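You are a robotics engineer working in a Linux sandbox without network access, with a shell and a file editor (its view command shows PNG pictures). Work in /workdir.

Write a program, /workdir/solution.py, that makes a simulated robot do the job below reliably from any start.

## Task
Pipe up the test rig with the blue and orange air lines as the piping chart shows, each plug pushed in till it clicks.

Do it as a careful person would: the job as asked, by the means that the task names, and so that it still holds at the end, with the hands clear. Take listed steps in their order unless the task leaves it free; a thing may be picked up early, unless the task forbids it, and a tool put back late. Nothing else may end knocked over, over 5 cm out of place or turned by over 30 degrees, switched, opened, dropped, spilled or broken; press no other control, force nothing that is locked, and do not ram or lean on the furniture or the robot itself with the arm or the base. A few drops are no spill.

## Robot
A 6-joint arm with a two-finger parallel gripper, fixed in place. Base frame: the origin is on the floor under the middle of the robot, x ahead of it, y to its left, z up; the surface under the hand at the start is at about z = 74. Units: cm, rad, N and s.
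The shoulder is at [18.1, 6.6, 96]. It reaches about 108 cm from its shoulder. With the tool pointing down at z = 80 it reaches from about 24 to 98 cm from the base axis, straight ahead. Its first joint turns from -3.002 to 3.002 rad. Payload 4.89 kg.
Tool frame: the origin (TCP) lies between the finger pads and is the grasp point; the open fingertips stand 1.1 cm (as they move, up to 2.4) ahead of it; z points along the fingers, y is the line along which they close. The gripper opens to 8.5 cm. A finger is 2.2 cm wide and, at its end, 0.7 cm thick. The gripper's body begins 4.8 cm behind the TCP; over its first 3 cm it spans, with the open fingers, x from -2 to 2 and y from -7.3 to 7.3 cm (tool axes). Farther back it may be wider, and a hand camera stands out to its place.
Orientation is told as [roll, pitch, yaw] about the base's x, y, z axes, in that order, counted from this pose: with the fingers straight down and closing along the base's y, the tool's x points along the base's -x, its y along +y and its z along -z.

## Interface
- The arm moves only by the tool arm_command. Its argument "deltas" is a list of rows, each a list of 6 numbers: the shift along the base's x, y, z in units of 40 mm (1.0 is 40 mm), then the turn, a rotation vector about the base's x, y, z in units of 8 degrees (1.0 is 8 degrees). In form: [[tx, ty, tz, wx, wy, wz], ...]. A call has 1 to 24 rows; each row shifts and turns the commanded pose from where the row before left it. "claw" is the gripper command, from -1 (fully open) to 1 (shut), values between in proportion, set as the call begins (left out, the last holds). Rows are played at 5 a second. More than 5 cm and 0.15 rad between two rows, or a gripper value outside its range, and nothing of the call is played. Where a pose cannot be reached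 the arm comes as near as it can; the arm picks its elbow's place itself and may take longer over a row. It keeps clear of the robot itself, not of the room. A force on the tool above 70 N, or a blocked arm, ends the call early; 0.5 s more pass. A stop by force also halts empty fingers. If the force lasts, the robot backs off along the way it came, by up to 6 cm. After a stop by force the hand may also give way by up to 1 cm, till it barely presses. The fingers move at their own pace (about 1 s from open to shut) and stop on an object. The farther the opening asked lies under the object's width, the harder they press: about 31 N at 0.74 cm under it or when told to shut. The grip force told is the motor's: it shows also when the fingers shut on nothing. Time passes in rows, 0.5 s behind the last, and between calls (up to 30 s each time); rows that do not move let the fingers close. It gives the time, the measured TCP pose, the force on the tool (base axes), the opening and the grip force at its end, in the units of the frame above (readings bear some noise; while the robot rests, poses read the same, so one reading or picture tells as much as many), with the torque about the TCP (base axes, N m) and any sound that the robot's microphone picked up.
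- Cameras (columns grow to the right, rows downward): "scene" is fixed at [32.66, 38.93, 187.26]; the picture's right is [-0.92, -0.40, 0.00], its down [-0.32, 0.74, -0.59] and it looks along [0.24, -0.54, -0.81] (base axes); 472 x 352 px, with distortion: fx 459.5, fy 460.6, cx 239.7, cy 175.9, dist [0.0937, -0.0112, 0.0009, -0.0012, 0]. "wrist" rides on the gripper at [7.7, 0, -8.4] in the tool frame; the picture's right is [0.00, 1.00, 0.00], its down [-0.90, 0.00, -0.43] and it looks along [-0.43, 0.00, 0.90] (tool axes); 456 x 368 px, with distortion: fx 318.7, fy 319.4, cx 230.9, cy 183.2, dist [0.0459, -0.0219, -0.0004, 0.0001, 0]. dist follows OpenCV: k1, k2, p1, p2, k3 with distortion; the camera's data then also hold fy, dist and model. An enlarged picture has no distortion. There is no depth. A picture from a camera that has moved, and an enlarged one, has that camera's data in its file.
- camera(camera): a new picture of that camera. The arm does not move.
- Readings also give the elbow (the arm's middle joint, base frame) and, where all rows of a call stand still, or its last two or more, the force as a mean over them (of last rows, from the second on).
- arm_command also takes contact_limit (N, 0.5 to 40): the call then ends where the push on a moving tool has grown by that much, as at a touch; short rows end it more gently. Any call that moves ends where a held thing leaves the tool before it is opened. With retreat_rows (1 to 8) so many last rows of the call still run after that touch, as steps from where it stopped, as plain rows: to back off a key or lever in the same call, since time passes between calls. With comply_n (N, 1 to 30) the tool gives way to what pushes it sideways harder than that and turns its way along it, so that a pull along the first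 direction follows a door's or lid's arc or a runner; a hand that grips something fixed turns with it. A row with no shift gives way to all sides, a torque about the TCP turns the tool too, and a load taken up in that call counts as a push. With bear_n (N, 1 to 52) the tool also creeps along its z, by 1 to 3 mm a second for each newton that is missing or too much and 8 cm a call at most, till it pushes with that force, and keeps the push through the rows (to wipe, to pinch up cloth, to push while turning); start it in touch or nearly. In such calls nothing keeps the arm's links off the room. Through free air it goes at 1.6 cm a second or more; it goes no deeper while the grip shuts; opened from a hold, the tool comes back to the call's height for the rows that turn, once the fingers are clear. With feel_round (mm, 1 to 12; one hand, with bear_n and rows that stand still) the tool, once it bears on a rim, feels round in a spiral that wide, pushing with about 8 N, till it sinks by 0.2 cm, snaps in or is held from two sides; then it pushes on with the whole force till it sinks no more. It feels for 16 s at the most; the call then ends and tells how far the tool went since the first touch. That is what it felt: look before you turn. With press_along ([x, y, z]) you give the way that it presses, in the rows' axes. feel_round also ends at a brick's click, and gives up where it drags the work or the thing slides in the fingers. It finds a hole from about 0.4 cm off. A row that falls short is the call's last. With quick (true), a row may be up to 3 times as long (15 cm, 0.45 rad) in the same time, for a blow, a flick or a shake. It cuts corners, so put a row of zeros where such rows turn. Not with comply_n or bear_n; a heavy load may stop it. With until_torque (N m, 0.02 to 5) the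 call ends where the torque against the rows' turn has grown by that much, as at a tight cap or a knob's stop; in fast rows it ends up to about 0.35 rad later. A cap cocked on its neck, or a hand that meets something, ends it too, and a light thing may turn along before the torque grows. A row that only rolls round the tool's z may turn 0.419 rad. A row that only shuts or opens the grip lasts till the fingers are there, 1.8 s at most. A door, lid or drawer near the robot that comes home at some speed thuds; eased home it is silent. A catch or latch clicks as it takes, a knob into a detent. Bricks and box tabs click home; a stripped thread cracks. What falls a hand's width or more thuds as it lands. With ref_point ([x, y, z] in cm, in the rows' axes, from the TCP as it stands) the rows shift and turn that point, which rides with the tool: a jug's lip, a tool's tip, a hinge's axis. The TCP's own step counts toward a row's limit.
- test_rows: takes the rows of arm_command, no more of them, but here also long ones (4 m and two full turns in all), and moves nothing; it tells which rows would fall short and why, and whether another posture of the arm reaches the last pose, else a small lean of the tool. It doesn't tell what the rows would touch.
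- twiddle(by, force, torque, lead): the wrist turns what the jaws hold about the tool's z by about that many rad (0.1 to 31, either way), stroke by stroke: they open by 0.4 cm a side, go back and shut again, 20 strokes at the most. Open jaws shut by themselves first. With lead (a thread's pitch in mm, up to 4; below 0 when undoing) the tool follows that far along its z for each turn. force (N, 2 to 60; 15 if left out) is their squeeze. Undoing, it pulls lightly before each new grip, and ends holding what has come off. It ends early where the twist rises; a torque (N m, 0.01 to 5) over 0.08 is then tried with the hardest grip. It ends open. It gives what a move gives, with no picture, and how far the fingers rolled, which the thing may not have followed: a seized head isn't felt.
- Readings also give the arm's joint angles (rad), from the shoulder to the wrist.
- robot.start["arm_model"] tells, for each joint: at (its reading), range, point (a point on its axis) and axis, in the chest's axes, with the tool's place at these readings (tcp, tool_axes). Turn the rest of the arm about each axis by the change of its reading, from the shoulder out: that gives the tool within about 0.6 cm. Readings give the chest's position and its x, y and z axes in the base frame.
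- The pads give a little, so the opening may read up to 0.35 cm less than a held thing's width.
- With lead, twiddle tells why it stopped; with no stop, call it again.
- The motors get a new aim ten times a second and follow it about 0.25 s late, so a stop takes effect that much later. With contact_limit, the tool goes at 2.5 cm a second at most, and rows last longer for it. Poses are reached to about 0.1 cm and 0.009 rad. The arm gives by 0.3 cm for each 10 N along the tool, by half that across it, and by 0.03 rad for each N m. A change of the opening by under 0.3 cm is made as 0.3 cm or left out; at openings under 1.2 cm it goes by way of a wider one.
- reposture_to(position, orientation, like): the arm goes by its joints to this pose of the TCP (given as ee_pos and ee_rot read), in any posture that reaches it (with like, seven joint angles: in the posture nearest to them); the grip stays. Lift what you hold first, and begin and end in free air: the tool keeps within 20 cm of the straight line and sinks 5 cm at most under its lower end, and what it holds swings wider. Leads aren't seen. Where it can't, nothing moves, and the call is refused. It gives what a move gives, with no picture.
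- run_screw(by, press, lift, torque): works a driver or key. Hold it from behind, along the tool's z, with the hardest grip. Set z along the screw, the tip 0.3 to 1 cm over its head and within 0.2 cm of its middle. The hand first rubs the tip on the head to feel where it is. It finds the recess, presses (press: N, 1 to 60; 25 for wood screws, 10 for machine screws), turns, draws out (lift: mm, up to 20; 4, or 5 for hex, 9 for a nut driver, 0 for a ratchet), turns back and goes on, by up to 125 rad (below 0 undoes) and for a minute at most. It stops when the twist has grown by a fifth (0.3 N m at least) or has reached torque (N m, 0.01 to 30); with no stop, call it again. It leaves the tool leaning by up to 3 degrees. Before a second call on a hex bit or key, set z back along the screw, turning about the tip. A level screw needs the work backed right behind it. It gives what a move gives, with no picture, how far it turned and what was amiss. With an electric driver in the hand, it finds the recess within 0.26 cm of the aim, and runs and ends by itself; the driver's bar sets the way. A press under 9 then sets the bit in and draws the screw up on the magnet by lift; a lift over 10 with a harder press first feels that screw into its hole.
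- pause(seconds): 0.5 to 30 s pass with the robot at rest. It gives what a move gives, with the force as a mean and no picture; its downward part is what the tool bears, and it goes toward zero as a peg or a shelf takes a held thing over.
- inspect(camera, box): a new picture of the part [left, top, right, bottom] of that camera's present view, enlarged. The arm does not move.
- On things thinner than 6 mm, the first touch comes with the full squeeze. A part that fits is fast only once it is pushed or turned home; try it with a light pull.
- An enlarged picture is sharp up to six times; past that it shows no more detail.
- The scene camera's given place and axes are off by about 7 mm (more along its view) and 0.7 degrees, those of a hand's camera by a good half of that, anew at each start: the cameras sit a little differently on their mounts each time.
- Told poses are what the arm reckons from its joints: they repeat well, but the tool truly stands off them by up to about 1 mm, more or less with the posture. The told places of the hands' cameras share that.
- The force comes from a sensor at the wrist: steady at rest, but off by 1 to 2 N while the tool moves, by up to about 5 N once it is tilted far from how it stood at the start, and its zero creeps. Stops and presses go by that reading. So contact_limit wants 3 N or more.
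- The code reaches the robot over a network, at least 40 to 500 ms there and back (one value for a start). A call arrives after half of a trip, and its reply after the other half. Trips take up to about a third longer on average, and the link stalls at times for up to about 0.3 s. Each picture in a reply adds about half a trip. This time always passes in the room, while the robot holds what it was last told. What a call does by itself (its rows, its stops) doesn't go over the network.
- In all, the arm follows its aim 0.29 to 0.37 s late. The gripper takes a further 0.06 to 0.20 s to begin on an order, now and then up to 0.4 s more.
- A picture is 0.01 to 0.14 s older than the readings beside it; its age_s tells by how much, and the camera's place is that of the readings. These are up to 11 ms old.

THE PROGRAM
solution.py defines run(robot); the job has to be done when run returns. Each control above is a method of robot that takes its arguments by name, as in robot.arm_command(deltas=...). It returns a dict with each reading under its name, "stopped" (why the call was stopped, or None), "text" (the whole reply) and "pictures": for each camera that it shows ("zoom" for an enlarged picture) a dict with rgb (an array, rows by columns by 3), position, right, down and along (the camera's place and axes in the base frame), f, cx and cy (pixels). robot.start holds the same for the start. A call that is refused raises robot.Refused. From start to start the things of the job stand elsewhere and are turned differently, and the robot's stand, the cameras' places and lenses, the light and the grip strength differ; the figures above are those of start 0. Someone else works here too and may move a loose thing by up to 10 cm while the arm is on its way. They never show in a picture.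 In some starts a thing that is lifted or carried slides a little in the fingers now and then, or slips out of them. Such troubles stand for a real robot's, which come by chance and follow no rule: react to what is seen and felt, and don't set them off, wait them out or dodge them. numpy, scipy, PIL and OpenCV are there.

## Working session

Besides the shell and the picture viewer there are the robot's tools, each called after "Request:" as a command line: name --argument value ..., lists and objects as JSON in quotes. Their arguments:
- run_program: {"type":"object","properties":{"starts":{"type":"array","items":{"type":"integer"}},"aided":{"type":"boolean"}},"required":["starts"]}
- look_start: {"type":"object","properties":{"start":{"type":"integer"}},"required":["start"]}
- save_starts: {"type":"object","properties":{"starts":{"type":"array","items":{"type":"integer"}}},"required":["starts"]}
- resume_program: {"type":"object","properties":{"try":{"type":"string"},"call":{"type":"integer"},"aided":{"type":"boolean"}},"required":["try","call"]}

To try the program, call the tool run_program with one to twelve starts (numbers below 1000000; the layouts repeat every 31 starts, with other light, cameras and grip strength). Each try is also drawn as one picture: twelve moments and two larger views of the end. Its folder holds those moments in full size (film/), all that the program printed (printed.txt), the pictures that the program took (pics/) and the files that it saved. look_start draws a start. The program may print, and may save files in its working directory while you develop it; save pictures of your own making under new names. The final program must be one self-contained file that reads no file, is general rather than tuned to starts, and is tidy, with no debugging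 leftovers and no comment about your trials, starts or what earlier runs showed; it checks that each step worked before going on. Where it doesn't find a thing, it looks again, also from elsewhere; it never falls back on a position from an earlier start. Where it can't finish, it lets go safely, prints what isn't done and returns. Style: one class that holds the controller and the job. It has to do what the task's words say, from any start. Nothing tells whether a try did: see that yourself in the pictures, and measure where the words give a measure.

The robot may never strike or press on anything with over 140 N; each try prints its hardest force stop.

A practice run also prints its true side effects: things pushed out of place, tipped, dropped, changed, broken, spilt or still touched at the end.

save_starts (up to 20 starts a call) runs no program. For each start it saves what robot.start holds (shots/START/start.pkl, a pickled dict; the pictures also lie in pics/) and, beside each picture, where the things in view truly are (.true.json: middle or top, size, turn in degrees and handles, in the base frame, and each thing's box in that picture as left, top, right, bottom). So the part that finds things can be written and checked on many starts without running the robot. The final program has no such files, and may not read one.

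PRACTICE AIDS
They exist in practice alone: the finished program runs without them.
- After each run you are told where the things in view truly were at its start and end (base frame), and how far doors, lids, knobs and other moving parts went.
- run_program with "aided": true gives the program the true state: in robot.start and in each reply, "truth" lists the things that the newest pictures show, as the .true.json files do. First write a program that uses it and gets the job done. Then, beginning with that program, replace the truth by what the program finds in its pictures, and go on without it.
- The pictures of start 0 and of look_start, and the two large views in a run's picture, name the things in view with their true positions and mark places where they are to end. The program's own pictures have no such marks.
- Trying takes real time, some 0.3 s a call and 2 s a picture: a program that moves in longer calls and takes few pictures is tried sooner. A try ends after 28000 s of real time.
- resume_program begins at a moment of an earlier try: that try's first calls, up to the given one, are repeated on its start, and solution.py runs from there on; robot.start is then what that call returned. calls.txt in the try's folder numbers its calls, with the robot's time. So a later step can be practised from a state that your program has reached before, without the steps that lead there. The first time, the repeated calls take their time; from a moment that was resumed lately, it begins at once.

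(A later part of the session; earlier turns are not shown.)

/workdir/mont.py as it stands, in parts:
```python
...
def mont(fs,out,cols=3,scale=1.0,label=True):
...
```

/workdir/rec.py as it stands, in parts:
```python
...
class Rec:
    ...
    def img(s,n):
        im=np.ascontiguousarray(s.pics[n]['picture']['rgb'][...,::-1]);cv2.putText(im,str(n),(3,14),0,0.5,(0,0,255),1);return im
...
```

```bash
cd /workdir && cat src/c_rig.py src/d_lines.py
```

```text
    # ------------------------------------------------------------------ the rig

    def from_rig(self, x, y, z):
        local = np.stack(np.broadcast_arrays(x, y, z), -1)
        return local @ self.turn(self.rig[2]).T + [self.rig[0], self.rig[1], TABLE_Z]

    def to_rig(self, points):
        return (points - np.array([self.rig[0], self.rig[1], TABLE_Z])) @ self.turn(self.rig[2])

    def middle_of_lines(self, view, otherwise):
        pixels = np.argwhere((self.tint(view.rgb) > 0.75) & (view.rgb[..., 0] > 110))[:, ::-1]
        if len(pixels) < 30:
            return otherwise
        return np.median(self.on_level(view, pixels, TABLE_Z), axis=0)

    def search_labels(self, view):
        """The pose (x, y, yaw) at which the row of dark port labels fits best, and its score."""
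        cell = 0.25
        places = view.position[:2] + self.grid(np.arange(10, 90, cell), np.arange(-70, 70, cell))
        grey = view.rgb.mean(2)

        def level(height, width):
            points = np.dstack([places, np.full(places.shape[:2], TABLE_Z + LABEL_Z + height)])
            return cv2.blur(self.sample(grey, self.project(view, points), 128.0), (width, 1))

        dark = (level(-0.4, 9) + level(0.0, 9) + level(0.4, 9)) / 3
        gap = level(0.0, 3)
        light = np.min([level(-0.8, 9), level(0.8, 9), np.roll(gap, 8, 1), np.roll(gap, -8, 1)], axis=0)
        contrast = np.clip((light - dark) / (light + dark + 20), -0.1, 0.25)
        best = (-np.inf, None)
        for yaw in np.radians(np.arange(-20, 20.1, 0.5)):
            steps = np.round(np.outer(PORT_Y, [-np.sin(yaw), np.cos(yaw)]) / cell).astype(int)
            score = sum(np.roll(contrast, -step, (0, 1)) for step in steps) / len(steps)
            index = np.unravel_index(score.argmax(), score.shape)
            if score[index] > best[0]:
                best = (score[index], np.r_[places[index], yaw])
        return best

    def measure_labels(self, view, slack):
        """The ports whose labels show within slack of their expected place, with their pixels."""
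        cell = 0.03
        offsets = self.grid(np.arange(-57, 58) * cell, np.arange(-25, 26) * cell)
        outward = (np.abs(offsets) - LABEL_HALF).max(2)
        pattern = (np.sin(outward / 0.17 * np.pi) * (np.abs(outward) < 0.17)).astype(np.float32)
        pattern[pattern < 0] *= pattern[pattern > 0].sum() / -pattern[pattern < 0].sum()
        pad = int(slack / cell)
        window = self.grid(np.arange(-57 - pad, 58 + pad) * cell, np.arange(-25 - pad, 26 + pad) * cell)
        grey, found = view.rgb.mean(2), []
        for port, y in enumerate(PORT_Y):
            points = self.from_rig(0.0, y + window[..., 0], LABEL_Z + window[..., 1])
            patch = self.sample(grey, self.project(view, points))
            if np.isnan(patch).any():
                continue
            score = cv2.matchTemplate(patch, pattern, cv2.TM_CCORR)
            i, j = np.unravel_index(score.argmax(), score.shape)
            if min(i, j) == 0 or max(i, j) == 2 * pad:
                continue
            seen = (patch[i:i + pattern.shape[0], j:j + pattern.shape[1]])[pattern != 0]
            if np.corrcoef(seen, pattern[pattern != 0])[0, 1] < 0.6:
                continue
            peak = np.array([i + self.vertex(score[i - 1:i + 2, j]), j + self.vertex(score[i, j - 1:j + 2])])
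            dy, dz = (peak - pad) * cell
            found.append((port, self.project(view, self.from_rig(0.0, y + dy, LABEL_Z + dz))))
        return found

    @staticmethod
    def vertex(three):
        """How far the top of the parabola through three values lies from the middle one."""
        bend = np.minimum(three[0] - 2 * three[1] + three[2], -1e-9)
        return np.clip(0.5 * (three[0] - three[2]) / bend, -0.5, 0.5)

    def fit_rig(self, views, slack):
        """Fits the rig's pose and the camera's seat to the labels; gives each label's miss."""
        sightings = [(view, *map(np.array, zip(*found)))
                     for view in views if (found := self.measure_labels(view, slack))]
        if not sightings:
            return np.zeros(0)

        def misses(values):
            self.rig, self.mount = values[:3], values[3:]
            rows = []
            for view, ports, pixels in sightings:
                points = self.from_rig(0.0, PORT_Y[ports], LABEL_Z)
                distance = np.linalg.norm(points - view.position, axis=1, keepdims=True)
                rows.append((self.project(view, points) - pixels) / view.focal * distance)
            return np.vstack(rows)

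        def residuals(values):
            return np.r_[misses(values).ravel() / 0.04, values[3:6] / 0.4, values[6:] / 0.007]

        fit = least_squares(residuals, np.r_[self.rig, self.mount], loss="soft_l1", x_scale="jac")
        return np.linalg.norm(misses(fit.x), axis=1)

    def find_rig(self):
        """Finds the rig behind the lines, then measures it and the camera's seat from close by."""
        middle = self.middle_of_lines(self.as_view(self.robot.start["pictures"]["wrist"]), self.position)
        self.view_from(np.r_[middle[0] - 12, middle[1], TABLE_Z + 56])
        middle = self.middle_of_lines(self.look(), middle)
        for dx, dy in ((0, 0), (0, -15), (0, 15), (10, 0), (-8, 0), (10, -25), (10, 25)):
            self.view_from(np.r_[max(middle[0] - 28 + dx, 28), middle[1] + dy, TABLE_Z + 34], pitch=-0.7)
            score, self.rig = self.search_labels(self.look())
            if score > 0.04 and self.measure_rig():
                return True
        return False

    def measure_rig(self):
        self.mount = np.zeros(6)
        views = []
        for x, y, z, yaw, pitch in ((-32, 0, 27, 0.0, -0.6), (-19, 20, 21, 0.0, -0.35),
                                    (-16, 20, 20, -0.6, -0.25), (-13, 0, 21, 0.0, -0.1),
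                                    (-17, -17, 20, 0.55, -0.4), (-19, -16, 21, -0.3, -0.4)):
            self.view_from(self.from_rig(x, y, z), self.rig[2] + yaw, pitch)
            views.append(self.look())
            if len(self.fit_rig(views, 0.9)) < 6:
                return False
        misses = self.fit_rig(views, 0.25)
        return len(misses) >= 24 and np.median(misses) < 0.08

    # ------------------------------------------------------------------ the chart

    def read_wiring(self, view):
        """The chart's lines as (colour, port, port), or None where the picture leaves doubt.

        The chart draws the ports as a row of dots in the rig's order. A line runs down from
        its dot, across and up to the other dot; the hand camera sees that upside down.
        """
        grey, tint = view.rgb.max(2), self.tint(view.rgb)
        paper = cv2.dilate(cv2.blur(grey, (5, 5)), np.ones((25, 25)))
        ink = cv2.GaussianBlur(grey / (paper + 1), (0, 0), 2.0)
        spots = np.argwhere((ink == cv2.erode(ink, np.ones((7, 7)))) & (ink < 0.6))[:, ::-1]
        angles = np.radians(np.arange(-30, 30.1, 1.0))
        reach = np.arange(6.0, 200.0)
        rays = np.stack([np.sin(angles), -np.cos(angles)], -1)[:, None] * reach[:, None]
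        dots = []
        for spot in spots:
            along = self.sample(tint, spot + rays, 0.0)
            for colour in (BLUE, ORANGE):
                drawn = ndimage.binary_closing(np.pad(along * colour > 0.3, ((0, 0), (4, 4))), np.ones((1, 8)))
                run = np.cumprod(drawn[:, 4:-4], axis=1)
                best = (run * along * colour).sum(1).argmax()
                if run[best].sum() >= 8:
                    dots.append((spot, colour, spot + rays[best, max(run[best].sum() - 3, 0)]))
        if len(dots) < len(PORT_Y):
            return None
        places = np.array([spot for spot, _, _ in dots], float)
        rows = [np.abs((places - a) @ [b[1] - a[1], a[0] - b[0]]) < 3.5 * np.linalg.norm(b - a)
                for a, b in combinations(places, 2)]
        dots = sorted((dot for dot, kept in zip(dots, max(rows, key=np.sum)) if kept), key=lambda dot: -dot[0][0])
        if len(dots) != len(PORT_Y):
            return None
        wiring = []
        for colour in (BLUE, ORANGE):
            drawn = cv2.dilate(tint * colour, np.ones((3, 3))) > 0.3
            for a, b in combinations([port for port, dot in enumerate(dots) if dot[1] == colour], 2):
                across = np.linspace(dots[a][2], dots[b][2], 100)
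                if self.sample(drawn.astype(np.float32), across, 0.0).mean() > 0.85:
                    wiring.append((colour, a, b))
        ports = sorted(port for _, a, b in wiring for port in (a, b))
        return wiring if ports == list(range(len(PORT_Y))) else None

    def read_chart(self):
        """Reads the chart behind the rig until two pictures agree."""
        readings = []
        for x, y, z in ((-22, 0, 34), (-16, -6, 32), (-16, 6, 32), (-10, 0, 34), (-24, -12, 38), (-24, 12, 38)):
            self.view_from(self.from_rig(x, y, z), self.rig[2], -1.05)
            view = self.look()
            lit = view.rgb.max(2) > 0.5 * np.percentile(view.rgb, 95)
            pixels = np.argwhere((self.tint(view.rgb) > 0.45) & lit)[:, ::-1]
            pixels = pixels[pixels[:, 1] > self.project(view, self.from_rig(0.0, y, RIG_HEIGHT))[1]]
            if len(pixels) < 50:
                continue
            corners = np.percentile(pixels, [0.5, 99.5], axis=0)
            wiring = self.read_wiring(self.enlarge(corners + np.ptp(corners[:, 0]) * np.array([[-0.17], [0.17]])))
            if wiring and wiring in readings:
                self.wiring = wiring
                return True
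            readings.append(wiring)
        return False

    # ------------------------------------------------------------------ plugs and lines on the table

    def top_view(self, views, middle, half, cell):
        """The table seen from above, at the height of the plugs' axes; later views overlay earlier ones."""
        low = middle[:2] - half
        places = low + self.grid(*(np.arange(0, 2 * extent, cell) for extent in half))
        points = np.dstack([places, np.full(places.shape[:2], TABLE_Z + BODY_FLAT)])
        layers = np.zeros((2,) + places.shape[:2], np.float32)
        for view in views:
            pixels = self.project(view, points)
            value = view.rgb.max(2)
            width = int(3.5 * view.focal[0] / np.linalg.norm(middle - view.position)) | 1
            ground = cv2.medianBlur(value.astype(np.uint8), min(width, 201)) + 1.0
            seen = np.array([self.sample(image, pixels) for image in (self.tint(view.rgb), value / ground)])
            layers = np.where(np.isnan(seen), layers, seen)
        hue = {colour: np.clip(1.6 * colour * layers[0] - 0.25, 0, 1) for colour in (BLUE, ORANGE)}
        hue[BLUE] = cv2.morphologyEx(hue[BLUE], cv2.MORPH_TOPHAT, np.ones((int(3.2 / cell) | 1,) * 2))
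        black = np.clip(1.7 - 2.0 * layers[1], 0, 1) * (1 - hue[BLUE]) * (1 - hue[ORANGE])
        return SimpleNamespace(low=low, cell=cell, hue=hue, black=black)

    def read(self, top, layer, places):
        return self.sample(layer, (places[..., 1::-1] - top.low[::-1]) / top.cell, 0.0)

    @staticmethod
    def heading(plug):
        return np.arctan2(plug.axes[1, 0], plug.axes[0, 0])

    @staticmethod
    def wrap(angle):
        return (angle + np.pi) % (2 * np.pi) - np.pi

    def plug_scores(self, top, colour, places, headings):
        """How much the top view looks like a plug, for each place and heading."""
        turns = np.array([self.turn(heading)[:2, :2] for heading in headings])

        def mean(layer, along, across):
            offsets = np.einsum("hij,nj->hni", turns, self.grid(along, across).reshape(-1, 2))
            return self.read(top, layer, places[:, None, None] + offsets).mean(2)

        own = top.hue[colour]
        body = mean(own + 0.6 * top.hue[-colour], np.linspace(-0.9, 0.7, 5), np.linspace(-0.55, 0.55, 5))
        boot = mean(top.black, [-2.0, -1.75, -1.5], [-0.2, 0.0, 0.2])
        line = np.max([mean(own, [-3.1, -2.7], [side]) for side in (-0.3, 0.0, 0.3)], axis=0)
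        stem = mean(own, [1.4, 1.8, 2.2], [0.0])
        flanks = mean(own, [-0.8, -0.1, 0.6], [-1.15, 1.15])
        return body ** 2 * np.sqrt(boot) * (0.4 + 0.6 * line) * (1 - 0.4 * stem) * (1 - 0.3 * flanks)

    def loose_plugs(self, top, colour):
        """The plugs of a colour that lie in front of the rig, the clearest first."""
        width, skip = int(1.1 / top.cell) | 1, max(int(0.13 / top.cell), 1)
        solid = cv2.blur(top.hue[colour], (width, width))[::skip, ::skip] > 0.55
        places = top.low + np.argwhere(solid) * skip * top.cell
        points = np.c_[places, np.full(len(places), TABLE_Z + BODY_FLAT)]
        points = points[self.to_rig(points)[:, 0] < -1.0]
        headings = np.arange(-np.pi, np.pi, np.pi / 30)
        scores = self.plug_scores(top, colour, points[:, :2], headings)
        plugs = []
        while scores.max(initial=0.0) > 0.25:
            place, heading = np.unravel_index(scores.argmax(), scores.shape)
            plugs.append(Plug(colour, points[place], self.turn(headings[heading]), scores[place, heading]))
            offsets = (points - points[place]) @ plugs[-1].axes
            scores[(np.abs(offsets[:, 0]) < 2.0) & (np.abs(offsets[:, 1]) < 1.2)] = 0.0
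        return plugs

    def seated_plug(self, colour, port):
        return Plug(colour, self.from_rig(PORT_X - BODY_FRONT, PORT_Y[port], PORT_Z), self.turn(self.rig[2]), 1.0, port)

    def as_seen(self, view, plug):
        """Where a plug that stands above the table shows in the top view."""
        return plug._replace(position=self.on_level(view, self.project(view, plug.position), TABLE_Z + BODY_FLAT)[0])

    def trace(self, top, plug, steps):
        """Follows the line from a plug's boot; gives, for each step, the cheapest courses so far.

        A course is a row of x, y, heading, cost and the index of the course that it continues.
        """
        own = top.hue[plug.colour]
        toll = np.minimum(1 - own, 1 - 0.6 * np.maximum(top.hue[-plug.colour], top.black))
        gain = 1 - cv2.GaussianBlur(toll, (0, 0), 0.06 / top.cell)
        bends = np.array([-0.45, -0.22, -0.08, 0.0, 0.08, 0.22, 0.45])
        start = plug.position - PLUG_HALF * plug.axes[:, 0]
        courses = np.array([[*(start + side * plug.axes[:, 1])[:2], self.heading(plug) + np.pi, 0.0, 0]
                            for side in (-0.2, 0.0, 0.2)])
        history = [courses]
        for _ in range(steps):
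            headings = (courses[:, 2:3] + bends).ravel()
            parents = np.repeat(np.arange(len(courses)), len(bends))
            places = courses[parents, :2] + TRACE_STEP * np.c_[np.cos(headings), np.sin(headings)]
            costs = (courses[:, 3:4] + 4.0 * bends ** 2).ravel() + 1 - self.read(top, gain, places)
            order = np.argsort(costs)
            cells = np.round(np.c_[places / 0.25, self.wrap(headings) / 0.17]) @ [1e6, 1e2, 1.0]
            kept = order[np.sort(np.unique(cells[order], return_index=True)[1])[:1500]]
            courses = np.c_[places, headings, costs, parents][kept]
            history.append(courses)
        return history

    def link_cost(self, history, plug):
        """The cost of the cheapest traced course that has a line's length and ends in this plug's boot."""
        boot = (plug.position - PLUG_HALF * plug.axes[:, 0])[:2]
        best = 30.0
        for step, courses in enumerate(history):
            extra = step * TRACE_STEP - LINE_LENGTH
            costs = (courses[:, 3] - 0.1 * step + 4.0 * np.linalg.norm(courses[:, :2] - boot, axis=1)
                     + 4.0 * self.wrap(courses[:, 2] - self.heading(plug)) ** 2)
            best = min(best, costs.min() + max(0.5 * (-extra - 3.0), 2.0 * (extra - 2.0), 0.0))
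        return best

    def surprise(self, first, second):
        """How unlike any line of the last survey, or a line laid out ready, these two ends lie."""
        def moved(now, before):
            if now.port is not None or before.port is not None:
                return 0.0 if now.port == before.port else 20.0
            return min(np.linalg.norm(now.position - before.position), 8.0)

        costs = [moved(first, a) + moved(second, b)
                 for line in self.memory if line[0].colour == first.colour for a, b in permutations(line)]
        if first.port is None and second.port is None:
            along, across, _ = np.abs((second.position - first.position) @ first.axes)
            askew = abs(self.wrap(self.heading(first) - self.heading(second)))
            costs.append(3.0 + min(2 * along + max(across - 6.0, 0.0) + 15 * askew, 10.0))
        return min(costs, default=16.0)

    def pair_up(self, top, view, ends):
        """Sorts the plugs of one colour into lines; a plug whose mate is hidden is left out."""
        shown = [self.as_seen(view, plug) for plug in ends]
        traces = [self.trace(top, plug, int((LINE_LENGTH + 6) / TRACE_STEP)) for plug in shown]
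        costs = {(a, b): min(self.link_cost(traces[a], shown[b]), self.link_cost(traces[b], shown[a]))
                 + self.surprise(ends[a], ends[b]) for a, b in combinations(range(len(ends)), 2)}
        choices = [pairs for count in range(len(ends) // 2 + 1) for pairs in combinations(costs, count)
                   if len({end for pair in pairs for end in pair}) == 2 * count]
        best = min(choices, key=lambda pairs: sum(costs[pair] - 40.0 for pair in pairs))
        return [(ends[a], ends[b]) for a, b in best]

    def sort_out(self, views):
        """Finds the plugs in the ports and on the table, and which of them belong to one line."""
        self.table = top = self.top_view(views, self.from_rig(-21.0, 0.0, 0.0), np.array([27.0, 55.0]), 0.125)
        self.lines, self.occupied = [], []
        for colour in (BLUE, ORANGE):
            ports = [port for wire in self.wiring if wire[0] == colour for port in wire[1:]]
            ends = [self.seated_plug(colour, port) for port in ports]
            ends = [plug for plug in ends
                    if self.crowding(top, top.hue[colour], self.as_seen(views[0], plug).position,
                                     self.rig[2], 0.9, 0.3, 0.5) > 0.5]
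            self.occupied += [plug.port for plug in ends]
            ends += self.loose_plugs(top, colour)[:len(ports) - len(ends)]
            lines = self.pair_up(top, views[0], ends)
            self.lines += lines
            if 2 * len(lines) == len(ports):
                self.memory = [line for line in self.memory if line[0].colour != colour] + lines

    def survey(self):
        """Looks over the table and the ports; from other places too while a line is missing."""
        for x, y, z in ((-38.0, 0.0, 62.0), (-42.0, -12.0, 66.0), (-42.0, 12.0, 66.0), (-32.0, 0.0, 58.0)):
            self.view_from(self.from_rig(x, y, z), self.rig[2])
            halves = [self.look_at(self.from_rig([-28.0, 3.0], [y + side, y], 0.0)) for side in (-42.0, 42.0)]
            self.sort_out([self.look()] + halves)
            if len(self.lines) == len(self.wiring):
                break
```

```bash
cd /workdir && cat src/e_plug.py src/f_hand.py
```

```text
    # ------------------------------------------------------------------ measuring a plug

    def outline(self, view, plug, shape):
        """The corners and outward edge normals of a convex part of the plug in the picture."""
        pixels = self.project(view, shape @ plug.axes.T + plug.position)
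        corners = pixels[cv2.convexHull(pixels.astype(np.float32), returnPoints=False)[:, 0]]
        edges = np.roll(corners, -1, 0) - corners
        return corners, edges[:, ::-1] * [1, -1] / (np.linalg.norm(edges, axis=1, keepdims=True) + 1e-9)

    @staticmethod
    def beyond(outline, pixels):
        """How far pixels lie outside an outline; negative inside it."""
        return ((pixels[:, None] - outline[0]) * outline[1]).sum(2).max(1)

    def colour_edges(self, view, plug, maps, scale, reach, half_width):
        """The pixels where the colour ends near the body's, the boot's and the line's outlines."""
        body, boot, stub = (self.outline(view, plug, shape) for shape in PLUG_SHAPES)
        strip = self.outline(view, plug, np.c_[self.grid([-4.0, 3.0], [-half_width, half_width]).reshape(-1, 2), np.zeros(4)])
        tint, colour = maps
        steps = np.arange(-reach - 0.1, reach + 0.1, 0.01) * scale
        found, expected = [], 0
        for (corners, normals), other, side, fall in ((body, boot, 1, 1), (boot, body, -1, -1), (stub, boot, -1, 1)):
            loop = np.vstack([corners, corners[:1]])
            way = np.r_[0, np.cumsum(np.linalg.norm(np.diff(loop, axis=0), axis=1))]
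            stations = np.arange(0, way[-1], 0.05 * scale)
            pixels = np.c_[np.interp(stations, way, loop[:, 0]), np.interp(stations, way, loop[:, 1])]
            visible = (side * self.beyond(other, pixels) > 0.08 * scale) & (self.beyond(strip, pixels) < 0)
            pixels, normals = pixels[visible], normals[np.searchsorted(way, stations[visible], "right") - 1]
            profiles = pixels[:, None] + normals[:, None] * steps[:, None]
            level = np.clip(self.sample(tint, profiles, 0.0), 0.0, 0.7)
            drop = fall * (level[:, :-14] - level[:, 14:])
            drop = ndimage.uniform_filter1d(drop, 9, axis=1) * (1 - 0.3 * (steps[7:-7] / steps[0]) ** 2)
            slope = -fall * ndimage.gaussian_filter1d(self.sample(colour, profiles, 0.0), 1.5, axis=1, order=1)
            slope *= np.abs(np.arange(len(steps)) - 7 - drop.argmax(1)[:, None]) <= 7
            weight = np.maximum(slope - 0.5 * slope.max(1, keepdims=True), 1e-9)
            edge = (weight * steps).sum(1) / weight.sum(1)
            found.append((pixels + normals * edge[:, None])[drop.max(1, initial=0) > 0.25])
            expected += len(pixels)
        return found, expected

    def fit_plug(self, view, guess, doubt, half_width=1.5):
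        """Fits the plug's shape to a picture; doubt is the guess's spread in the plug's own axes."""
        balanced = view.rgb * self.white_balance(view.rgb)
        maps = [cv2.GaussianBlur(image * guess.colour, (0, 0), 0.8)
                for image in (self.tint(view.rgb), balanced[..., 0] - balanced[..., 2])]
        scale = view.focal[0] / np.linalg.norm(guess.position - view.position)

        def changed(values):
            return Plug(guess.colour, guess.position + guess.axes @ values[:3],
                        guess.axes @ cv2.Rodrigues(values[3:])[0])

        def misses(values):
            return np.concatenate([self.beyond(self.outline(view, changed(values), shape), pixels)
                                   for shape, pixels in zip(PLUG_SHAPES, edges)]) / scale

        values = np.zeros(6)
        for reach in (0.4, 0.25, 0.12, 0.06):
            edges, expected = self.colour_edges(view, changed(values), maps, scale, reach, half_width)
            if sum(map(len, edges)) < 30:
                return guess._replace(score=0.0)
            values = least_squares(lambda v: np.r_[misses(v) / (0.3 * reach), 3 * v / doubt], values,
                                   loss="soft_l1", x_scale=0.1, max_nfev=12).x
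        return changed(values)._replace(score=(np.abs(misses(values)) < 0.04).sum() / expected)

    # ------------------------------------------------------------------ room for the hand

    def grip_pose(self, place, heading, lean, height):
        """The tool's pose with its fingertips round a place, their lowest corner at a height."""
        level = self.turn(heading)
        axes = level @ self.turn(pitch=-lean) @ TOOL_DOWN
        tips = np.r_[place[:2], TABLE_Z + height] + level @ [lean, 0.0, FINGER_HALF_WIDTH * np.sin(lean)]
        return tips - FINGERTIP * axes[:, 2], axes

    def body_grip(self, plug, lean):
        return self.grip_pose(plug.position + GRIP_STATION * plug.axes[:, 0], self.heading(plug), lean, 0.36 - 0.45 * lean)

    def collides(self, position, axes, margin, skip=None):
        """Whether the hand, at this pose, comes within margin of the rig or of a plug in it."""
        x, y, z = self.to_rig(position + HAND_POINTS @ axes.T).T
        hits = (np.abs(y) < RIG_HALF_LENGTH) & (((x > -margin) & (z < BLOCK_HEIGHT + margin))
                                                | ((x > VALVE_X - margin) & (z < RIG_HEIGHT + margin)))
        for port in set(self.occupied) - {skip}:
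            hits |= ((x > PORT_X - BODY_FRONT - PLUG_HALF - margin) & (z < PORT_Z + BODY_CORNER + margin)
                     & (np.abs(y - PORT_Y[port]) < BODY_CORNER + margin))
        return hits.any()

    def can_grip(self, position, axes):
        turned = abs(np.arctan2(-axes[1, 0], -axes[0, 0]))
        return (turned < MAX_YAW and self.spare_reach(position + HOVER * UP, axes) > SPARE_REACH
                and not self.collides(position, axes, 0.6))

    def port_tilts(self, port):
        """The leans of the fingers and rolls about the stem that reach a port, the least first."""
        seat = self.from_rig(PORT_X, PORT_Y[port], PORT_Z + 3.0)
        tilts = sorted(product(np.arange(0, 0.41, 0.04), np.arange(-9, 10) * 0.04), key=lambda t: 3 * t[0] ** 2 + t[1] ** 2)
        for lean, roll in tilts:
            axes = self.turn(self.rig[2], roll=roll) @ self.turn(pitch=-lean) @ TOOL_DOWN
            if self.spare_reach(seat - FINGERTIP * axes[:, 2], axes) > SPARE_REACH:
                yield lean, roll

    def clutter(self, top, plug):
        """A map of what lies round a plug other than itself, and the course of its own line."""
        course, index = [], 0
        for courses in self.trace(top, plug, 14)[::-1]:
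            course.insert(0, courses[index])
            index = int(courses[index, 4])
        course = np.array(course)

        def cells(places):
            return np.round((places[..., 1::-1] - top.low[::-1]) / top.cell).astype(np.int32).reshape(-1, 2)

        layer = top.hue[plug.colour].astype(np.float32)
        cv2.polylines(layer, [cells(course)], False, 0.0, int(0.75 / top.cell))
        cv2.fillConvexPoly(layer, cv2.convexHull(cells(self.around(plug, 1.9, 1.45, 1.0))), 0.0)
        layer = np.maximum(layer, top.hue[-plug.colour].astype(np.float32))
        for other in self.loose_plugs(top, BLUE) + self.loose_plugs(top, ORANGE):
            if np.linalg.norm((other.position - plug.position)[:2]) > 0.9:
                cv2.polylines(layer, [cells(self.around(other, 2.0, 2.0, 0.0))], False, 3.0, int(0.7 / top.cell))
        return layer, course

    def crowding(self, top, layer, places, heading, back, front, side):
        """The area that things take up in a rectangle round each place."""
        offsets = self.grid(np.arange(-back, front, 0.12), np.arange(-side, side, 0.12)).reshape(-1, 2)
        points = places[..., None, :2] + offsets @ self.turn(heading)[:2, :2].T
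        return self.read(top, layer, points).sum(-1) * 0.12 ** 2

    def obstruction(self, top, plug):
        """How much lies on a plug, in the way of the closing fingers or under their tips."""
        layer, _ = self.clutter(top, plug)
        return sum(weight * self.crowding(top, layer, plug.position, self.heading(plug), *extent)
                   for weight, extent in ((1.0, (1.9, 1.0, 1.3)), (1.0, (0.0, 2.3, 0.5)), (0.3, (1.9, 0.7, 2.3))))

    def free_place(self, plug, port):
        """A pose near a plug, within easy reach, where the fingers have room round it."""
        layer, _ = self.clutter(self.table, plug)
        askew = self.wrap(self.heading(plug) - self.rig[2])
        heading = self.heading(plug) - np.sign(askew) * np.clip(abs(askew) - 0.6, 0.0, 1.2)
        offsets = self.grid(*[np.arange(-11.0, 11.1)] * 2).reshape(-1, 2)
        offsets = offsets[np.linalg.norm(offsets, axis=1) > 2.5]
        places = np.c_[plug.position[:2] + offsets, np.full(len(offsets), TABLE_Z + BODY_FLAT)]
        x, y, _ = self.to_rig(places).T
        spare = np.array([self.spare_reach(place + HOVER * UP, TOOL_DOWN) for place in places])
        costs = (self.crowding(self.table, layer, places, heading, 3.5, 3.0, 2.9)
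                 + 0.12 * np.linalg.norm(offsets, axis=1) + 0.04 * np.abs(y - PORT_Y[port])
                 + 0.6 * np.maximum(x + 10.0, 0) + np.maximum(-22.0 - x, 0) + np.maximum(3.0 - spare, 0))
        return plug._replace(position=places[costs.argmin()], axes=self.turn(heading), port=None)

    # ------------------------------------------------------------------ picking up and laying down

    def around(self, plug, back, front, side):
        return plug.position + self.grid([-back, front], [-side, side]) @ plug.axes[:, :2].T

    def examine(self, plug):
        """Looks at a lying plug from close by; gives its exact pose, or None, and the table round it."""
        heading = np.clip(self.heading(plug), -MAX_YAW, MAX_YAW)
        for lean in np.arange(0.0, 0.71, 0.1):
            position, axes = self.grip_pose(plug.position - 0.8 * plug.axes[:, 0], heading, lean, HOVER + 0.4)
            if self.spare_reach(position, axes) > SPARE_REACH:
                break
        self.move(position, axes, step=4.8, rest=2, opening=FULL_OPENING)
        view = self.look_at(self.around(plug, 9.0, 3.8, 4.0))
        top = self.top_view([view], plug.position - 3.0 * plug.axes[:, 0], np.array([8.0, 8.0]), 0.06)
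        for seen in self.loose_plugs(top, plug.colour):
            if np.linalg.norm(seen.position - plug.position) < 1.0 and seen.axes[:, 0] @ plug.axes[:, 0] > 0.8:
                fitted = self.fit_plug(view, seen, DOUBT_ON_TABLE)
                return (fitted if fitted.score > 0.6 else seen), top
        return None, top

    def in_tool(self, plug):
        return plug._replace(position=(plug.position - self.position) @ self.axes, axes=self.axes.T @ plug.axes)

    def in_room(self, held):
        return held._replace(position=self.position + self.axes @ held.position, axes=self.axes @ held.axes)

    def holding(self):
        return 1.15 < self.state["gripper_width"] < 1.8

    def let_go(self, opening=PLUG_OPENING):
        self.set_opening(opening)
        self.shift(-7.0 * self.axes[:, 2], step=1.8, rest=0)

    def grip_at(self, position, axes, opening):
        """Comes down on a pose and shuts the fingers; draws back where something is in the way."""
        self.move(position + 6.0 * UP, axes, step=1.0, opening=opening)
        if not self.move(position, axes, step=0.5, rest=2, contact_limit=10.0) and self.position[2] > position[2] + 0.25:
            self.let_go(opening)
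            return False
        self.set_opening(0.0)
        return True

    def pick_up(self, plug, lean):
        """Grips a lying plug by its body; gives its pose in the tool's frame, or None."""
        if not self.grip_at(*self.body_grip(plug, lean), PLUG_OPENING):
            return None
        if self.holding():
            return self.in_tool(plug)
        self.let_go()
        return None

    def put_down(self, held, place, opening=PLUG_OPENING):
        """Lays what the fingers hold down so that the plug comes to a place, and lets go."""
        turn = self.turn(self.wrap(self.heading(place) - self.heading(self.in_room(held))))
        yaw, pitch, _ = Rotation.from_matrix(turn @ self.axes @ TOOL_DOWN).as_euler("ZYX")
        axes = self.turn(np.clip(yaw, -MAX_YAW, MAX_YAW), min(pitch, 0.0)) @ TOOL_DOWN
        position = np.r_[(place.position - axes @ held.position)[:2], TABLE_Z + FINGERTIP + 0.5]
        if self.move(np.r_[position[:2], max(self.position[2], position[2])], axes, rest=0, **GUARDED):
            self.move(position, axes, **GUARDED)
        else:
            self.move(np.r_[self.position[:2], position[2]], **GUARDED)
        self.let_go(opening)

    def drag_clear(self, plug, top, port):
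        """Takes a crowded plug by its line and lays it down where there is room."""
        layer, course = self.clutter(top, plug)
        choices = []
        for step, (lean, reverse) in product(range(2, len(course)), product((0.0, 0.2, 0.4), (np.pi, 0.0))):
            place, heading = course[step, :2], course[step, 2] + reverse
            pose = self.grip_pose(place, heading, lean, max(0.4 - 0.035 * step, 0.12))
            if self.can_grip(*pose):
                tried = sum(np.linalg.norm(place - other) < 1.2 for other in self.tried)
                hidden = 1 - self.read(top, top.hue[plug.colour], course[step - 1:step + 2]).mean()
                crowd = self.crowding(top, layer, place, heading, 1.3, 1.3, 1.5)
                choices.append((crowd + hidden + tried + 0.05 * step + lean, place, pose))
        if not choices:
            return False
        _, place, pose = min(choices, key=lambda choice: choice[0])
        self.tried.append(place)
        target = self.free_place(plug, port)
        if not self.grip_at(*pose, LINE_OPENING):
            return False
        held = self.in_tool(plug)
        if self.crowding(top, layer, plug.position, self.heading(plug), 2.3, 2.3, 1.3) > 0.1:
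            self.shift(0.7 * UP - 4.5 * plug.axes[:, 0], rest=0, **GUARDED)
        self.move(np.r_[self.position[:2], pose[0][2] + 3.0], rest=0, **GUARDED)
        self.put_down(held, target, LINE_OPENING + 0.4)
        return True

    # ------------------------------------------------------------------ plugging in

    def tip(self, held):
        """The held plug's tip in the rig's frame."""
        plug = self.in_room(held)
        return self.to_rig(plug.position + PLUG_HALF * plug.axes[:, 0])

    def tip_pose(self, held, tip, roll):
        """The tool's pose that has the held plug's tip at a place of the rig, and its stem along the ports."""
        along = held.axes[:, 0] * [1.0, 0.0, 1.0] / np.linalg.norm(held.axes[::2, 0])
        axes = self.turn(self.rig[2], roll=roll) @ np.array([along, [0.0, 1.0, 0.0], np.cross(along, [0.0, 1.0, 0.0])])
        return self.from_rig(*tip) - axes @ (held.position + PLUG_HALF * held.axes[:, 0]), axes

    def measure_held(self, view, held):
        """The held plug's pose in the tool's frame; where it has slid, wider guesses are tried."""
        plug = self.in_room(held)
        best = plug._replace(score=0.0)
        for pitch, slide in product((0.0, 0.3, -0.3), (0.0, 0.5, -0.5, 1.0, -1.0)):
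            guess = plug._replace(position=plug.position + plug.axes @ [0.7 * slide, 0.0, 0.7 * slide],
                                  axes=plug.axes @ self.turn(pitch=pitch))
            best = max(best, self.fit_plug(view, guess, DOUBT_IN_HAND, half_width=0.66), key=lambda fit: fit.score)
            if best.score > 0.9:
                break
        return self.in_tool(best)

    def measure_port(self, view, port):
        """The middle of a port's mouth in the rig's frame, as this picture shows it."""
        cell, pad = 0.02, 17
        radius = np.linalg.norm(self.grid(*[np.arange(-23, 24) * cell] * 2), axis=2)
        pattern = np.clip((radius - BORE_RADIUS) / 0.04, -1, 1) * (np.abs(radius - BORE_RADIUS) < 0.14)
        window = self.grid(*[np.arange(-23 - pad, 24 + pad) * cell] * 2)
        points = self.from_rig(PORT_X, PORT_Y[port] + window[..., 0], PORT_Z + window[..., 1])
        patch = self.sample(view.rgb.mean(2), self.project(view, points), 128.0)
        score = cv2.matchTemplate(patch, pattern.astype(np.float32), cv2.TM_CCOEFF_NORMED)
        peak = np.array(np.unravel_index(score.argmax(), score.shape))
        offset = (peak - pad) * cell if score.max() > 0.4 and np.abs(peak - pad).max() < pad else np.zeros(2)
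        return np.array([PORT_X, PORT_Y[port] + offset[0], PORT_Z + offset[1]])

    def push_in(self, held, mouth, roll):
        """Tries the stem at one spot and, where it enters, pushes on; tells whether it clicked."""
        inward = self.turn(self.rig[2])[:, 0]
        before = mouth - [0.35, 0.0, 0.0]
        for _ in range(3):
            self.move(*self.tip_pose(held, before, roll), step=0.5, rest=2)
            if np.linalg.norm((self.tip(held) - before)[1:]) < 0.05:
                break
        free, self.sounds = self.force, []
        self.shift(inward * (mouth[0] + 0.45 - self.tip(held)[0]), step=0.17, rest=3)
        entered = (free - self.force) @ inward < 7.0 or self.tip(held)[0] - mouth[0] > 0.22
        clicked = False
        for limit in PUSH_FORCES * int(entered):
            push = (free - self.force) @ inward
            if not self.holding() or push > (7.0 if clicked else PUSH_FORCES[-1] - 2.0):
                break
            self.shift(inward * max(((14.0 if clicked else limit) - push) / ARM_STIFFNESS, 0.1), step=0.15, rest=3)
            clicked = any("snap" in sound for sound in self.sounds)
        self.shift(-inward * max((free - self.force) @ inward, 0.0) / ARM_STIFFNESS, step=0.2)
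        return clicked

    def plug_in(self, held, port, roll):
        """Carries the held plug to its port and pushes it in till it clicks; else lays it down again."""
        standoff = np.array([PORT_X - 1.4, PORT_Y[port], PORT_Z])
        self.clicked.discard(port)
        arrived = (self.shift(UP * (PORT_Z + 3.0 - self.tip(held)[2]), rest=0, **GUARDED)
                   and self.move(*self.tip_pose(held, standoff + [-0.6, 0.0, 3.0], roll), rest=0, **GUARDED))
        for dy, dz in SEARCH * arrived:
            if not (self.holding() and self.move(*self.tip_pose(held, standoff, roll), rest=3, **GUARDED)):
                break
            view = self.look_at(self.around(self.in_room(held), 3.8, 5.2, 1.5))
            seen = self.measure_held(view, held)
            mouth = self.measure_port(view, port) + [0.0, dy, dz]
            if seen.score < 0.6:
                break
            held = seen
            seat = self.tip_pose(held, mouth + [STEM_LENGTH, 0.0, 0.0], roll)
            if self.collides(*seat, 0.05, skip=port) or self.spare_reach(*seat) < 0.3:
                break
            if self.push_in(held, mouth, roll):
                self.clicked.add(port)
                self.let_go()
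                return True
            self.shift(self.turn(self.rig[2])[:, 0] * (standoff[0] - self.tip(held)[0]), step=0.4)
        if self.holding():
            self.put_down(held, self.free_place(self.in_room(held), port))
        else:
            self.let_go()
        return False

    def unplug(self, plug):
        """Draws a plug out of its port and lays it on the table."""
        lean, roll = next(self.port_tilts(plug.port))
        axes = self.turn(self.rig[2], roll=roll) @ self.turn(pitch=-lean) @ TOOL_DOWN
        position = plug.position + plug.axes @ [lean - 1.0, 0.0, 0.0] - (FINGERTIP - 0.4) * axes[:, 2]
        self.move(position + HOVER * UP, axes, step=4.8, rest=0, opening=PLUG_OPENING)
        if self.grip_at(position, axes, PLUG_OPENING):
            held = self.in_tool(plug)
            self.shift(-2.5 * plug.axes[:, 0], step=0.25)
            self.clicked.discard(plug.port)
            self.put_down(held, self.free_place(self.in_room(held), plug.port))
```

```bash
cd /workdir && cat src/g_job.py src/z_dev.py src/z_main.py build.sh rec.py summ.py
```

```text
    # ------------------------------------------------------------------ the job

    def finished_wires(self):
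        seated = [(a.colour, *sorted((a.port, b.port))) for a, b in self.lines if {a.port, b.port} <= self.clicked]
        return [wire for wire in self.wiring if wire in seated]

    def steps_for(self, colour):
        """The moves that are open for a colour, as (cost, plug, port); a port of None unplugs."""
        lines = [line for line in self.lines if line[0].colour == colour]
        wires = [wire[1:] for wire in self.wiring if wire[0] == colour]
        mate = {port: sum(wire) - port for wire in wires for port in wire}
        steps = []
        for plug, other in (pair for line in lines for pair in permutations(line)):
            if plug.port is not None and plug.port not in self.clicked:
                steps.append((-30.0, plug, None))
            elif other.port is not None and plug.port is None and mate[other.port] not in self.occupied:
                steps.append((-10.0, plug, mate[other.port]))
            elif other.port is not None and plug.port != mate[other.port] and len(lines) == len(wires):
                steps.append((20.0, other, None))
        free = [sorted(line, key=lambda plug: -self.to_rig(plug.position)[1])
                for line in lines if all(plug.port is None for plug in line)]
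        wires = [wire for wire in wires if not set(wire) & set(self.occupied)]

        def ways(line, wire):
            return [abs(self.to_rig(plug.position)[1] - PORT_Y[port]) for plug, port in zip(line, wire)]

        count = min(len(free), len(wires))
        shares = [list(zip(chosen, order)) for chosen in combinations(free, count) for order in permutations(wires, count)]
        for line, wire in min(shares, key=lambda share: np.sum(np.square([ways(*pair) for pair in share]))):
            others = [self.to_rig(plug.position)[1] for other in self.lines for plug in other
                      if plug.port is None and not any(plug is own for own in line)]
            covered = sum(PORT_Y[wire[1]] - 2.0 < y < PORT_Y[wire[0]] + 2.0 for y in others)
            steps += [(covered + 0.02 * way, plug, port) for plug, port, way in zip(line, wire, ways(line, wire))]
        return steps

    def connect(self, plug, port):
        """One attempt to bring a lying plug into its port, or to make room for that."""
        attempts = self.attempts[port]
        seen, top = self.examine(plug)
        if seen is None:
            attempts.append("look")
            return
        tilt = next((tilt for tilt in self.port_tilts(port) if self.can_grip(*self.body_grip(seen, tilt[0]))), None)
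        crowded = self.obstruction(top, seen) > 0.12 and attempts[-2:] != ["drag"] * 2
        if tilt is None or crowded or attempts[-2:] == ["pick"] * 2:
            attempts.append("drag")
            self.drag_clear(seen, top, port)
            return
        attempts.append("pick")
        held = self.pick_up(seen, tilt[0])
        if held is not None and self.plug_in(held, port, tilt[1]):
            attempts.clear()
            self.memory = [tuple(self.seated_plug(end.colour, port) if end is plug else end for end in line)
                           for line in self.memory]

    def run(self):
        if not self.find_rig():
            print("Not done: the test rig was not found; nothing is piped up.")
            return
        if not self.read_chart():
            print("Not done: the piping chart could not be read; nothing is piped up.")
            return
        self.survey()
        for _ in range(MAX_ROUNDS):
            steps = self.steps_for(BLUE) + self.steps_for(ORANGE)
            if not steps:
                break
            _, plug, port = min(steps, key=lambda step: step[0] + 15.0 * (len(self.attempts[step[2]]) // 5))
            if port is None:
                self.unplug(plug)
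            else:
                self.connect(plug, port)
            self.survey()
        for colour, a, b in self.wiring:
            if (colour, a, b) not in self.finished_wires():
                print(f"Not done: the {COLOUR_NAME[colour]} line between ports {a + 1} and {b + 1}, counted from the left.")


import pickle, time, traceback, functools
np.set_printoptions(precision=2, suppress=True, linewidth=200)
LOG = open("log.txt", "w")
REC = []


def brief(x):
    if isinstance(x, Plug):
        e = Rotation.from_matrix(x.axes if np.linalg.norm(x.position) > 8 else TOOL_DOWN @ x.axes).as_euler("xyz")
        return "<%s %s rpy(%.3f %.3f %.3f) s%.2f%s>" % ("B" if x.colour < 0 else "O", x.position, *e, x.score, "" if x.port is None else " p%d" % x.port)
    if isinstance(x, SimpleNamespace):
        return "."
    if isinstance(x, (tuple, list)):
        return "(" + ", ".join(map(brief, x)) + ")"
    if isinstance(x, (float, np.floating)):
        return "%.2f" % x
    return str(x).replace("\n", "")[:60]


class Spy:
    def __init__(s, robot):
        s.r, s.start, s.Refused, s.n, s.pic, s.job = robot, robot.start, robot.Refused, 0, 0, None

    def __getattr__(s, name):
        def call(**k):
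            r = getattr(s.r, name)(**k)
            s.n += 1
            if name in ("camera", "inspect"):
                REC.append(dict(kind="picture", n=s.n, state={a: b for a, b in s.job.state.items() if a not in ("text", "truth")},
                                picture=list(r["pictures"].values())[0], truth=r.get("truth"), stack=list(STACK),
                                rig=s.job.rig, mount=s.job.mount))
            elif name == "arm_command":
                print("      .%d t%.1f" % (s.n, r["time"]), np.sum(k["deltas"], 0)[:3] * 4, r["ee_pos"], r["ee_rot"], r.get("mean force", r["force"]),
                      r["gripper_width"], r["stopped"] or "", r.get("heard") or "", file=LOG)
            return r
        return call


STACK = []


def watch(name):
    f = getattr(PipingJob, name)

    def g(self, *a, **k):
        STACK.append(name)
        n0 = self.robot.n
        try:
            r = f(self, *a, **k)
        finally:
            STACK.pop()
        print("  " * len(STACK) + "%s[%d-%d]" % (name, n0, self.robot.n), brief(a), "->", brief(r), file=LOG)
        if name == "survey":
            print("   lines", [[("p%d" % p.port if p.port is not None else "%s%.0f,%.0f" % ("BO"[p.colour > 0], *self.to_rig(p.position)[:2])) for p in l] for l in self.lines], file=LOG)
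        if name == "find_rig":
            print("   rig", self.rig, self.mount[:3], self.mount[3:] * 1000, file=LOG)
        if name not in ("push_in",):
            REC.append(dict(kind=name, n=self.robot.n, args=[x for x in a if not isinstance(x, SimpleNamespace)],
                            result=[x for x in r if not isinstance(x, SimpleNamespace)] if type(r) is tuple else r,
                            lines=list(self.lines), wiring=self.wiring))
        LOG.flush()
        return r
    setattr(PipingJob, name, g)


for _name in "find_rig measure_rig read_wiring survey connect examine pick_up measure_held free_place grip_at measure_port push_in plug_in put_down drag_clear unplug obstruction".split():
    if hasattr(PipingJob, _name):
        watch(_name)


def run(robot):
    spy = Spy(robot)
    spy.job = job = PipingJob(spy)
    t = time.time()
    try:
        job.run()
    except Exception:
        traceback.print_exc()
    print("seated", sum(p.port is not None for l in job.lines for p in l), "calls", spy.n, "sim", job.state["time"], "real %.0f" % (time.time() - t))
    pickle.dump([{k: ([tuple(x) if isinstance(x, Plug) else x for x in v] if k in ("args", "result") and type(v) is list else
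                      tuple(v) if isinstance(v, Plug) else [[tuple(p) for p in l] for l in v] if k == "lines" else v)
                  for k, v in r.items()} for r in REC], open("rec.pkl", "wb"))
    LOG.close()


def run(robot):
    PipingJob(robot).run()
#!/bin/bash
cd /workdir; cat src/[a-y]_*.py ${1:-src/z_main.py} > solution.py
import pickle,numpy as np,cv2,sys,glob
from types import SimpleNamespace
from solution import *
from mont import mont
np.set_printoptions(precision=3,suppress=True,linewidth=170)
class Rec:
    def __init__(s,run):
        s.dir=glob.glob(f'runs/{run}*')[0] if '_' not in run else f'runs/{run}'
        s.R=pickle.load(open(s.dir+'/rec.pkl','rb'));s.pics={r['n']:r for r in s.R if r['kind']=='picture'}
        s.j=PipingJob(SimpleNamespace(start=pickle.load(open('shots/0/start.pkl','rb'))))
        s.j.wiring=[(-1, 0, 4), (-1, 2, 8), (-1, 6, 11), (1, 1, 5), (1, 3, 9), (1, 7, 10)]
    def view(s,n):
        r=s.pics[n];s.j.state=r['state'];s.j.rig=r['rig'];s.j.mount=r['mount'];return s.j.as_view(r['picture'])
    def img(s,n):
        im=np.ascontiguousarray(s.pics[n]['picture']['rgb'][...,::-1]);cv2.putText(im,str(n),(3,14),0,0.5,(0,0,255),1);return im
    def of(s,kind): return [r for r in s.R if r['kind']==kind]
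def drawtop(j,top,lines,view=None):
    im=np.full(top.black.shape+(3,),235.,np.float32)
    for l,c in((top.black,(0,0,0)),(top.hue[-1],(200,80,0)),(top.hue[1],(0,130,255))): im+=l[...,None]*(np.array(c)-im)
    im=im.astype(np.uint8)
    for k,l in enumerate(lines):
        for p in l:
            if view is not None: p=j.as_seen(view,p)
            q=lambda x:tuple((((p.position+x*p.axes[:,0])[:2]-top.low)/top.cell)[::-1].round().astype(int).tolist())
            cv2.line(im,q(0),q(2.3),(0,200,0),1);cv2.putText(im,str(k),q(4.5),0,0.6,(0,0,200),2)
    return im
if __name__=='__main__':
    r=Rec(sys.argv[1]);mont([r.img(int(n)) for n in sys.argv[4:]],'v/a.png',int(sys.argv[2]),float(sys.argv[3]))
import sys,re,glob
for d in sum((sorted(glob.glob(f'runs/{a}*')) for a in sys.argv[1:]),[]):
    print('==',d,open(d+'/printed.txt').read().strip()[-300:]);out=[]
    for l in open(d+'/log.txt'):
        t=l.strip();m=re.match(r'(\w+)\[(\d+)-(\d+)\] (.*) -> (.*)',t)
        if t.startswith('.'):
            if 'stopped' in t or 'left' in t: out.append('STOP'+t.split()[0]+('(drop)' if 'force on the tool' not in t else ''))
            for s in('pop','thud','crack'):
                if s in t: out.append(s.upper()+t.split()[0])
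        elif m:
            k,a,b,args,res=m.groups()
            if k=='obstruction' and float(res)>0.05: out.append('ob'+res)
            if k=='examine' and res.startswith('(None'): out.append('gone')
            if k=='measure_held':
                s=re.search(r'rpy\((\S+) (\S+) (\S+)\) s(\S+)>',res)
                if float(s[4])<0.9 or abs(float(s[2]))>0.06: out.append(f'held@{b}(p{s[2]} s{s[4]})')
            if k=='push_in' and res=='False': out.append('miss@'+b)
            if k=='pick_up' and res=='None': out.append('nopick')
            if k in('drag_clear','unplug'): out.append(k[:4]+('' if res=='True' else ':'+res))
            if k=='plug_in' and res!='True': out.append('FAIL')
            if k=='connect': out.append(f'p{args.split(",")[-1].strip(" )")}@{a} |')
            if k=='survey' and int(b)-int(a)>4: out.append(f'resurvey{(int(b)-int(a))//4}')
            if k in('find_rig','measure_rig') and res!='True' or k=='read_wiring' and res=='None': out.append(k+':'+res)
    print(' '.join(out))
```

```bash
cd /workdir && ls runs runs/013_start6 runs/013_start6/film && python3 summ.py 013 && cat mont.py
```

```text
runs:
002_start1
004_start0
005_start0
006_start0
007_start0
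008_start0
009_start0
010_start0
011_start0
011_start1
011_start10
011_start11
011_start2
011_start3
011_start4
011_start5
011_start6
011_start7
011_start8
011_start9
012_start0
013_start0
013_start6
013_start9

runs/013_start6:
calls.txt
film
film.png
log.txt
pics
printed.txt
rec.pkl
solution.py

runs/013_start6/film:
00_0s.png
01_39s.png
02_64s.png
03_106s.png
04_161s.png
05_207s.png
06_292s.png
07_364s.png
08_507s.png
09_707s.png
10_784s.png
11_869s.png
== runs/013_start0 Not done: the blue line between ports 3 and 9, counted from the left.
Not done: the orange line between ports 4 and 10, counted from the left.
seated 9 calls 447 sim 921.5 real 1433
p10@26 | p7@47 | ob1.25 drag p11@68 | p11@83 | drag p6@105 | drag p6@120 | drag p6@134 | ob0.18 held@159(p0.081 s0.97) p6@148 | ob0.31 drag p3@173 | p3@187 | p9@208 | p1@231 | drag p5@253 | p5@267 | p0@288 | ob0.52 drag p4@311 | p4@326 | ob1.98 STOP.354 STOP.356 drag p8@348 | STOP.360 resurvey2 gone p9@367 | resurvey2 gone p9@377 | resurvey2 gone p9@387 | resurvey2 gone p9@397 | resurvey2 gone p9@407 | resurvey2 gone p8@417 | resurvey2 gone p8@427 | resurvey2 gone p8@437 | resurvey2
== runs/013_start6 seated 12 calls 413 sim 867.9 real 1388
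p5@26 | p1@48 | p0@69 | p4@90 | p10@113 | resurvey3 p7@144 | ob1.21 drag p8@167 | held@191(p0.077 s1.00) p8@182 | ob1.13 drag p2@205 | p2@220 | ob1.69 drag p9@242 | ob4.18 drag p9@257 | ob0.53 miss@289 miss@300 p9@272 | ob1.87 drag p3@318 | p3@333 | p11@355 | ob2.08 drag p6@376 | p6@391 |
== runs/013_start9 Not done: the blue line between ports 7 and 12, counted from the left.
seated 11 calls 409 sim 898.8 real 1351
read_wiring:None ob0.53 drag p7@29 | p7@44 | held@76(p0.113 s0.96) p10@66 | held@97(p0.158 s1.00) p11@88 | gone p6@110 | gone p6@116 | gone p6@122 | gone p6@128 | gone p6@134 | p3@140 | p9@161 | p1@183 | p5@206 | p0@230 | held@262(p0.118 s1.00) p4@252 | ob0.59 drag p8@274 | STOP.286 resurvey2 held@302(p0.076 s1.00) p9@293 | p8@316 | drag p2@337 | p2@351 | gone p6@373 | gone p6@379 | gone p6@385 | gone p6@391 | gone p6@397 | gone p6@403 |
import sys,cv2,numpy as np
def mont(fs,out,cols=3,scale=1.0,label=True):
    ims=[]
    for f in fs:
        im=cv2.imread(f) if isinstance(f,str) else f
        if scale!=1: im=cv2.resize(im,None,fx=scale,fy=scale,interpolation=cv2.INTER_CUBIC if scale>1 else cv2.INTER_AREA)
        if label and isinstance(f,str): cv2.putText(im,f.split('/')[-1][:-4],(3,14),0,0.45,(0,0,255),1)
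        ims.append(im)
    H=max(i.shape[0] for i in ims);W=max(i.shape[1] for i in ims)
    rows=-(-len(ims)//cols);m=np.zeros((H*rows,W*cols,3),np.uint8)
    for k,i in enumerate(ims): m[k//cols*H:k//cols*H+i.shape[0],k%cols*W:k%cols*W+i.shape[1]]=i
    cv2.imwrite(out,m)
if __name__=='__main__':
    mont(sys.argv[4:],sys.argv[1],int(sys.argv[2]),float(sys.argv[3]))
```

View /workdir/start0/pics/000_scene.png

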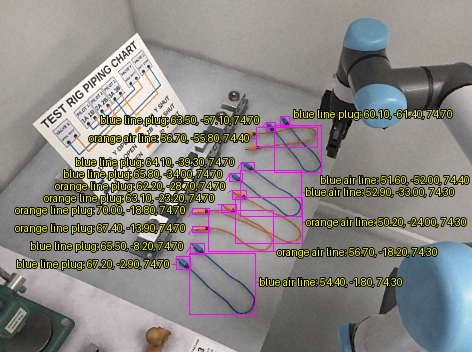

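```bash
cd /workdir && python3 - <<'E'
from rec import *
r=Rec('013_start6')
ns=[n for n,p in r.pics.items() if p['stack']==['survey'] and 'dist' in p['picture'] and np.abs(p['picture']['dist']).max()>0]
print(ns)
ims=[r.img(n)[60:330] for n in ns]
mont(ims[:20],'v/a.png',4,0.9)
E
```

```text
[26, 48, 69, 90, 113, 136, 140, 144, 167, 182, 205, 220, 242, 257, 272, 318, 333, 355, 376, 391, 413]
```

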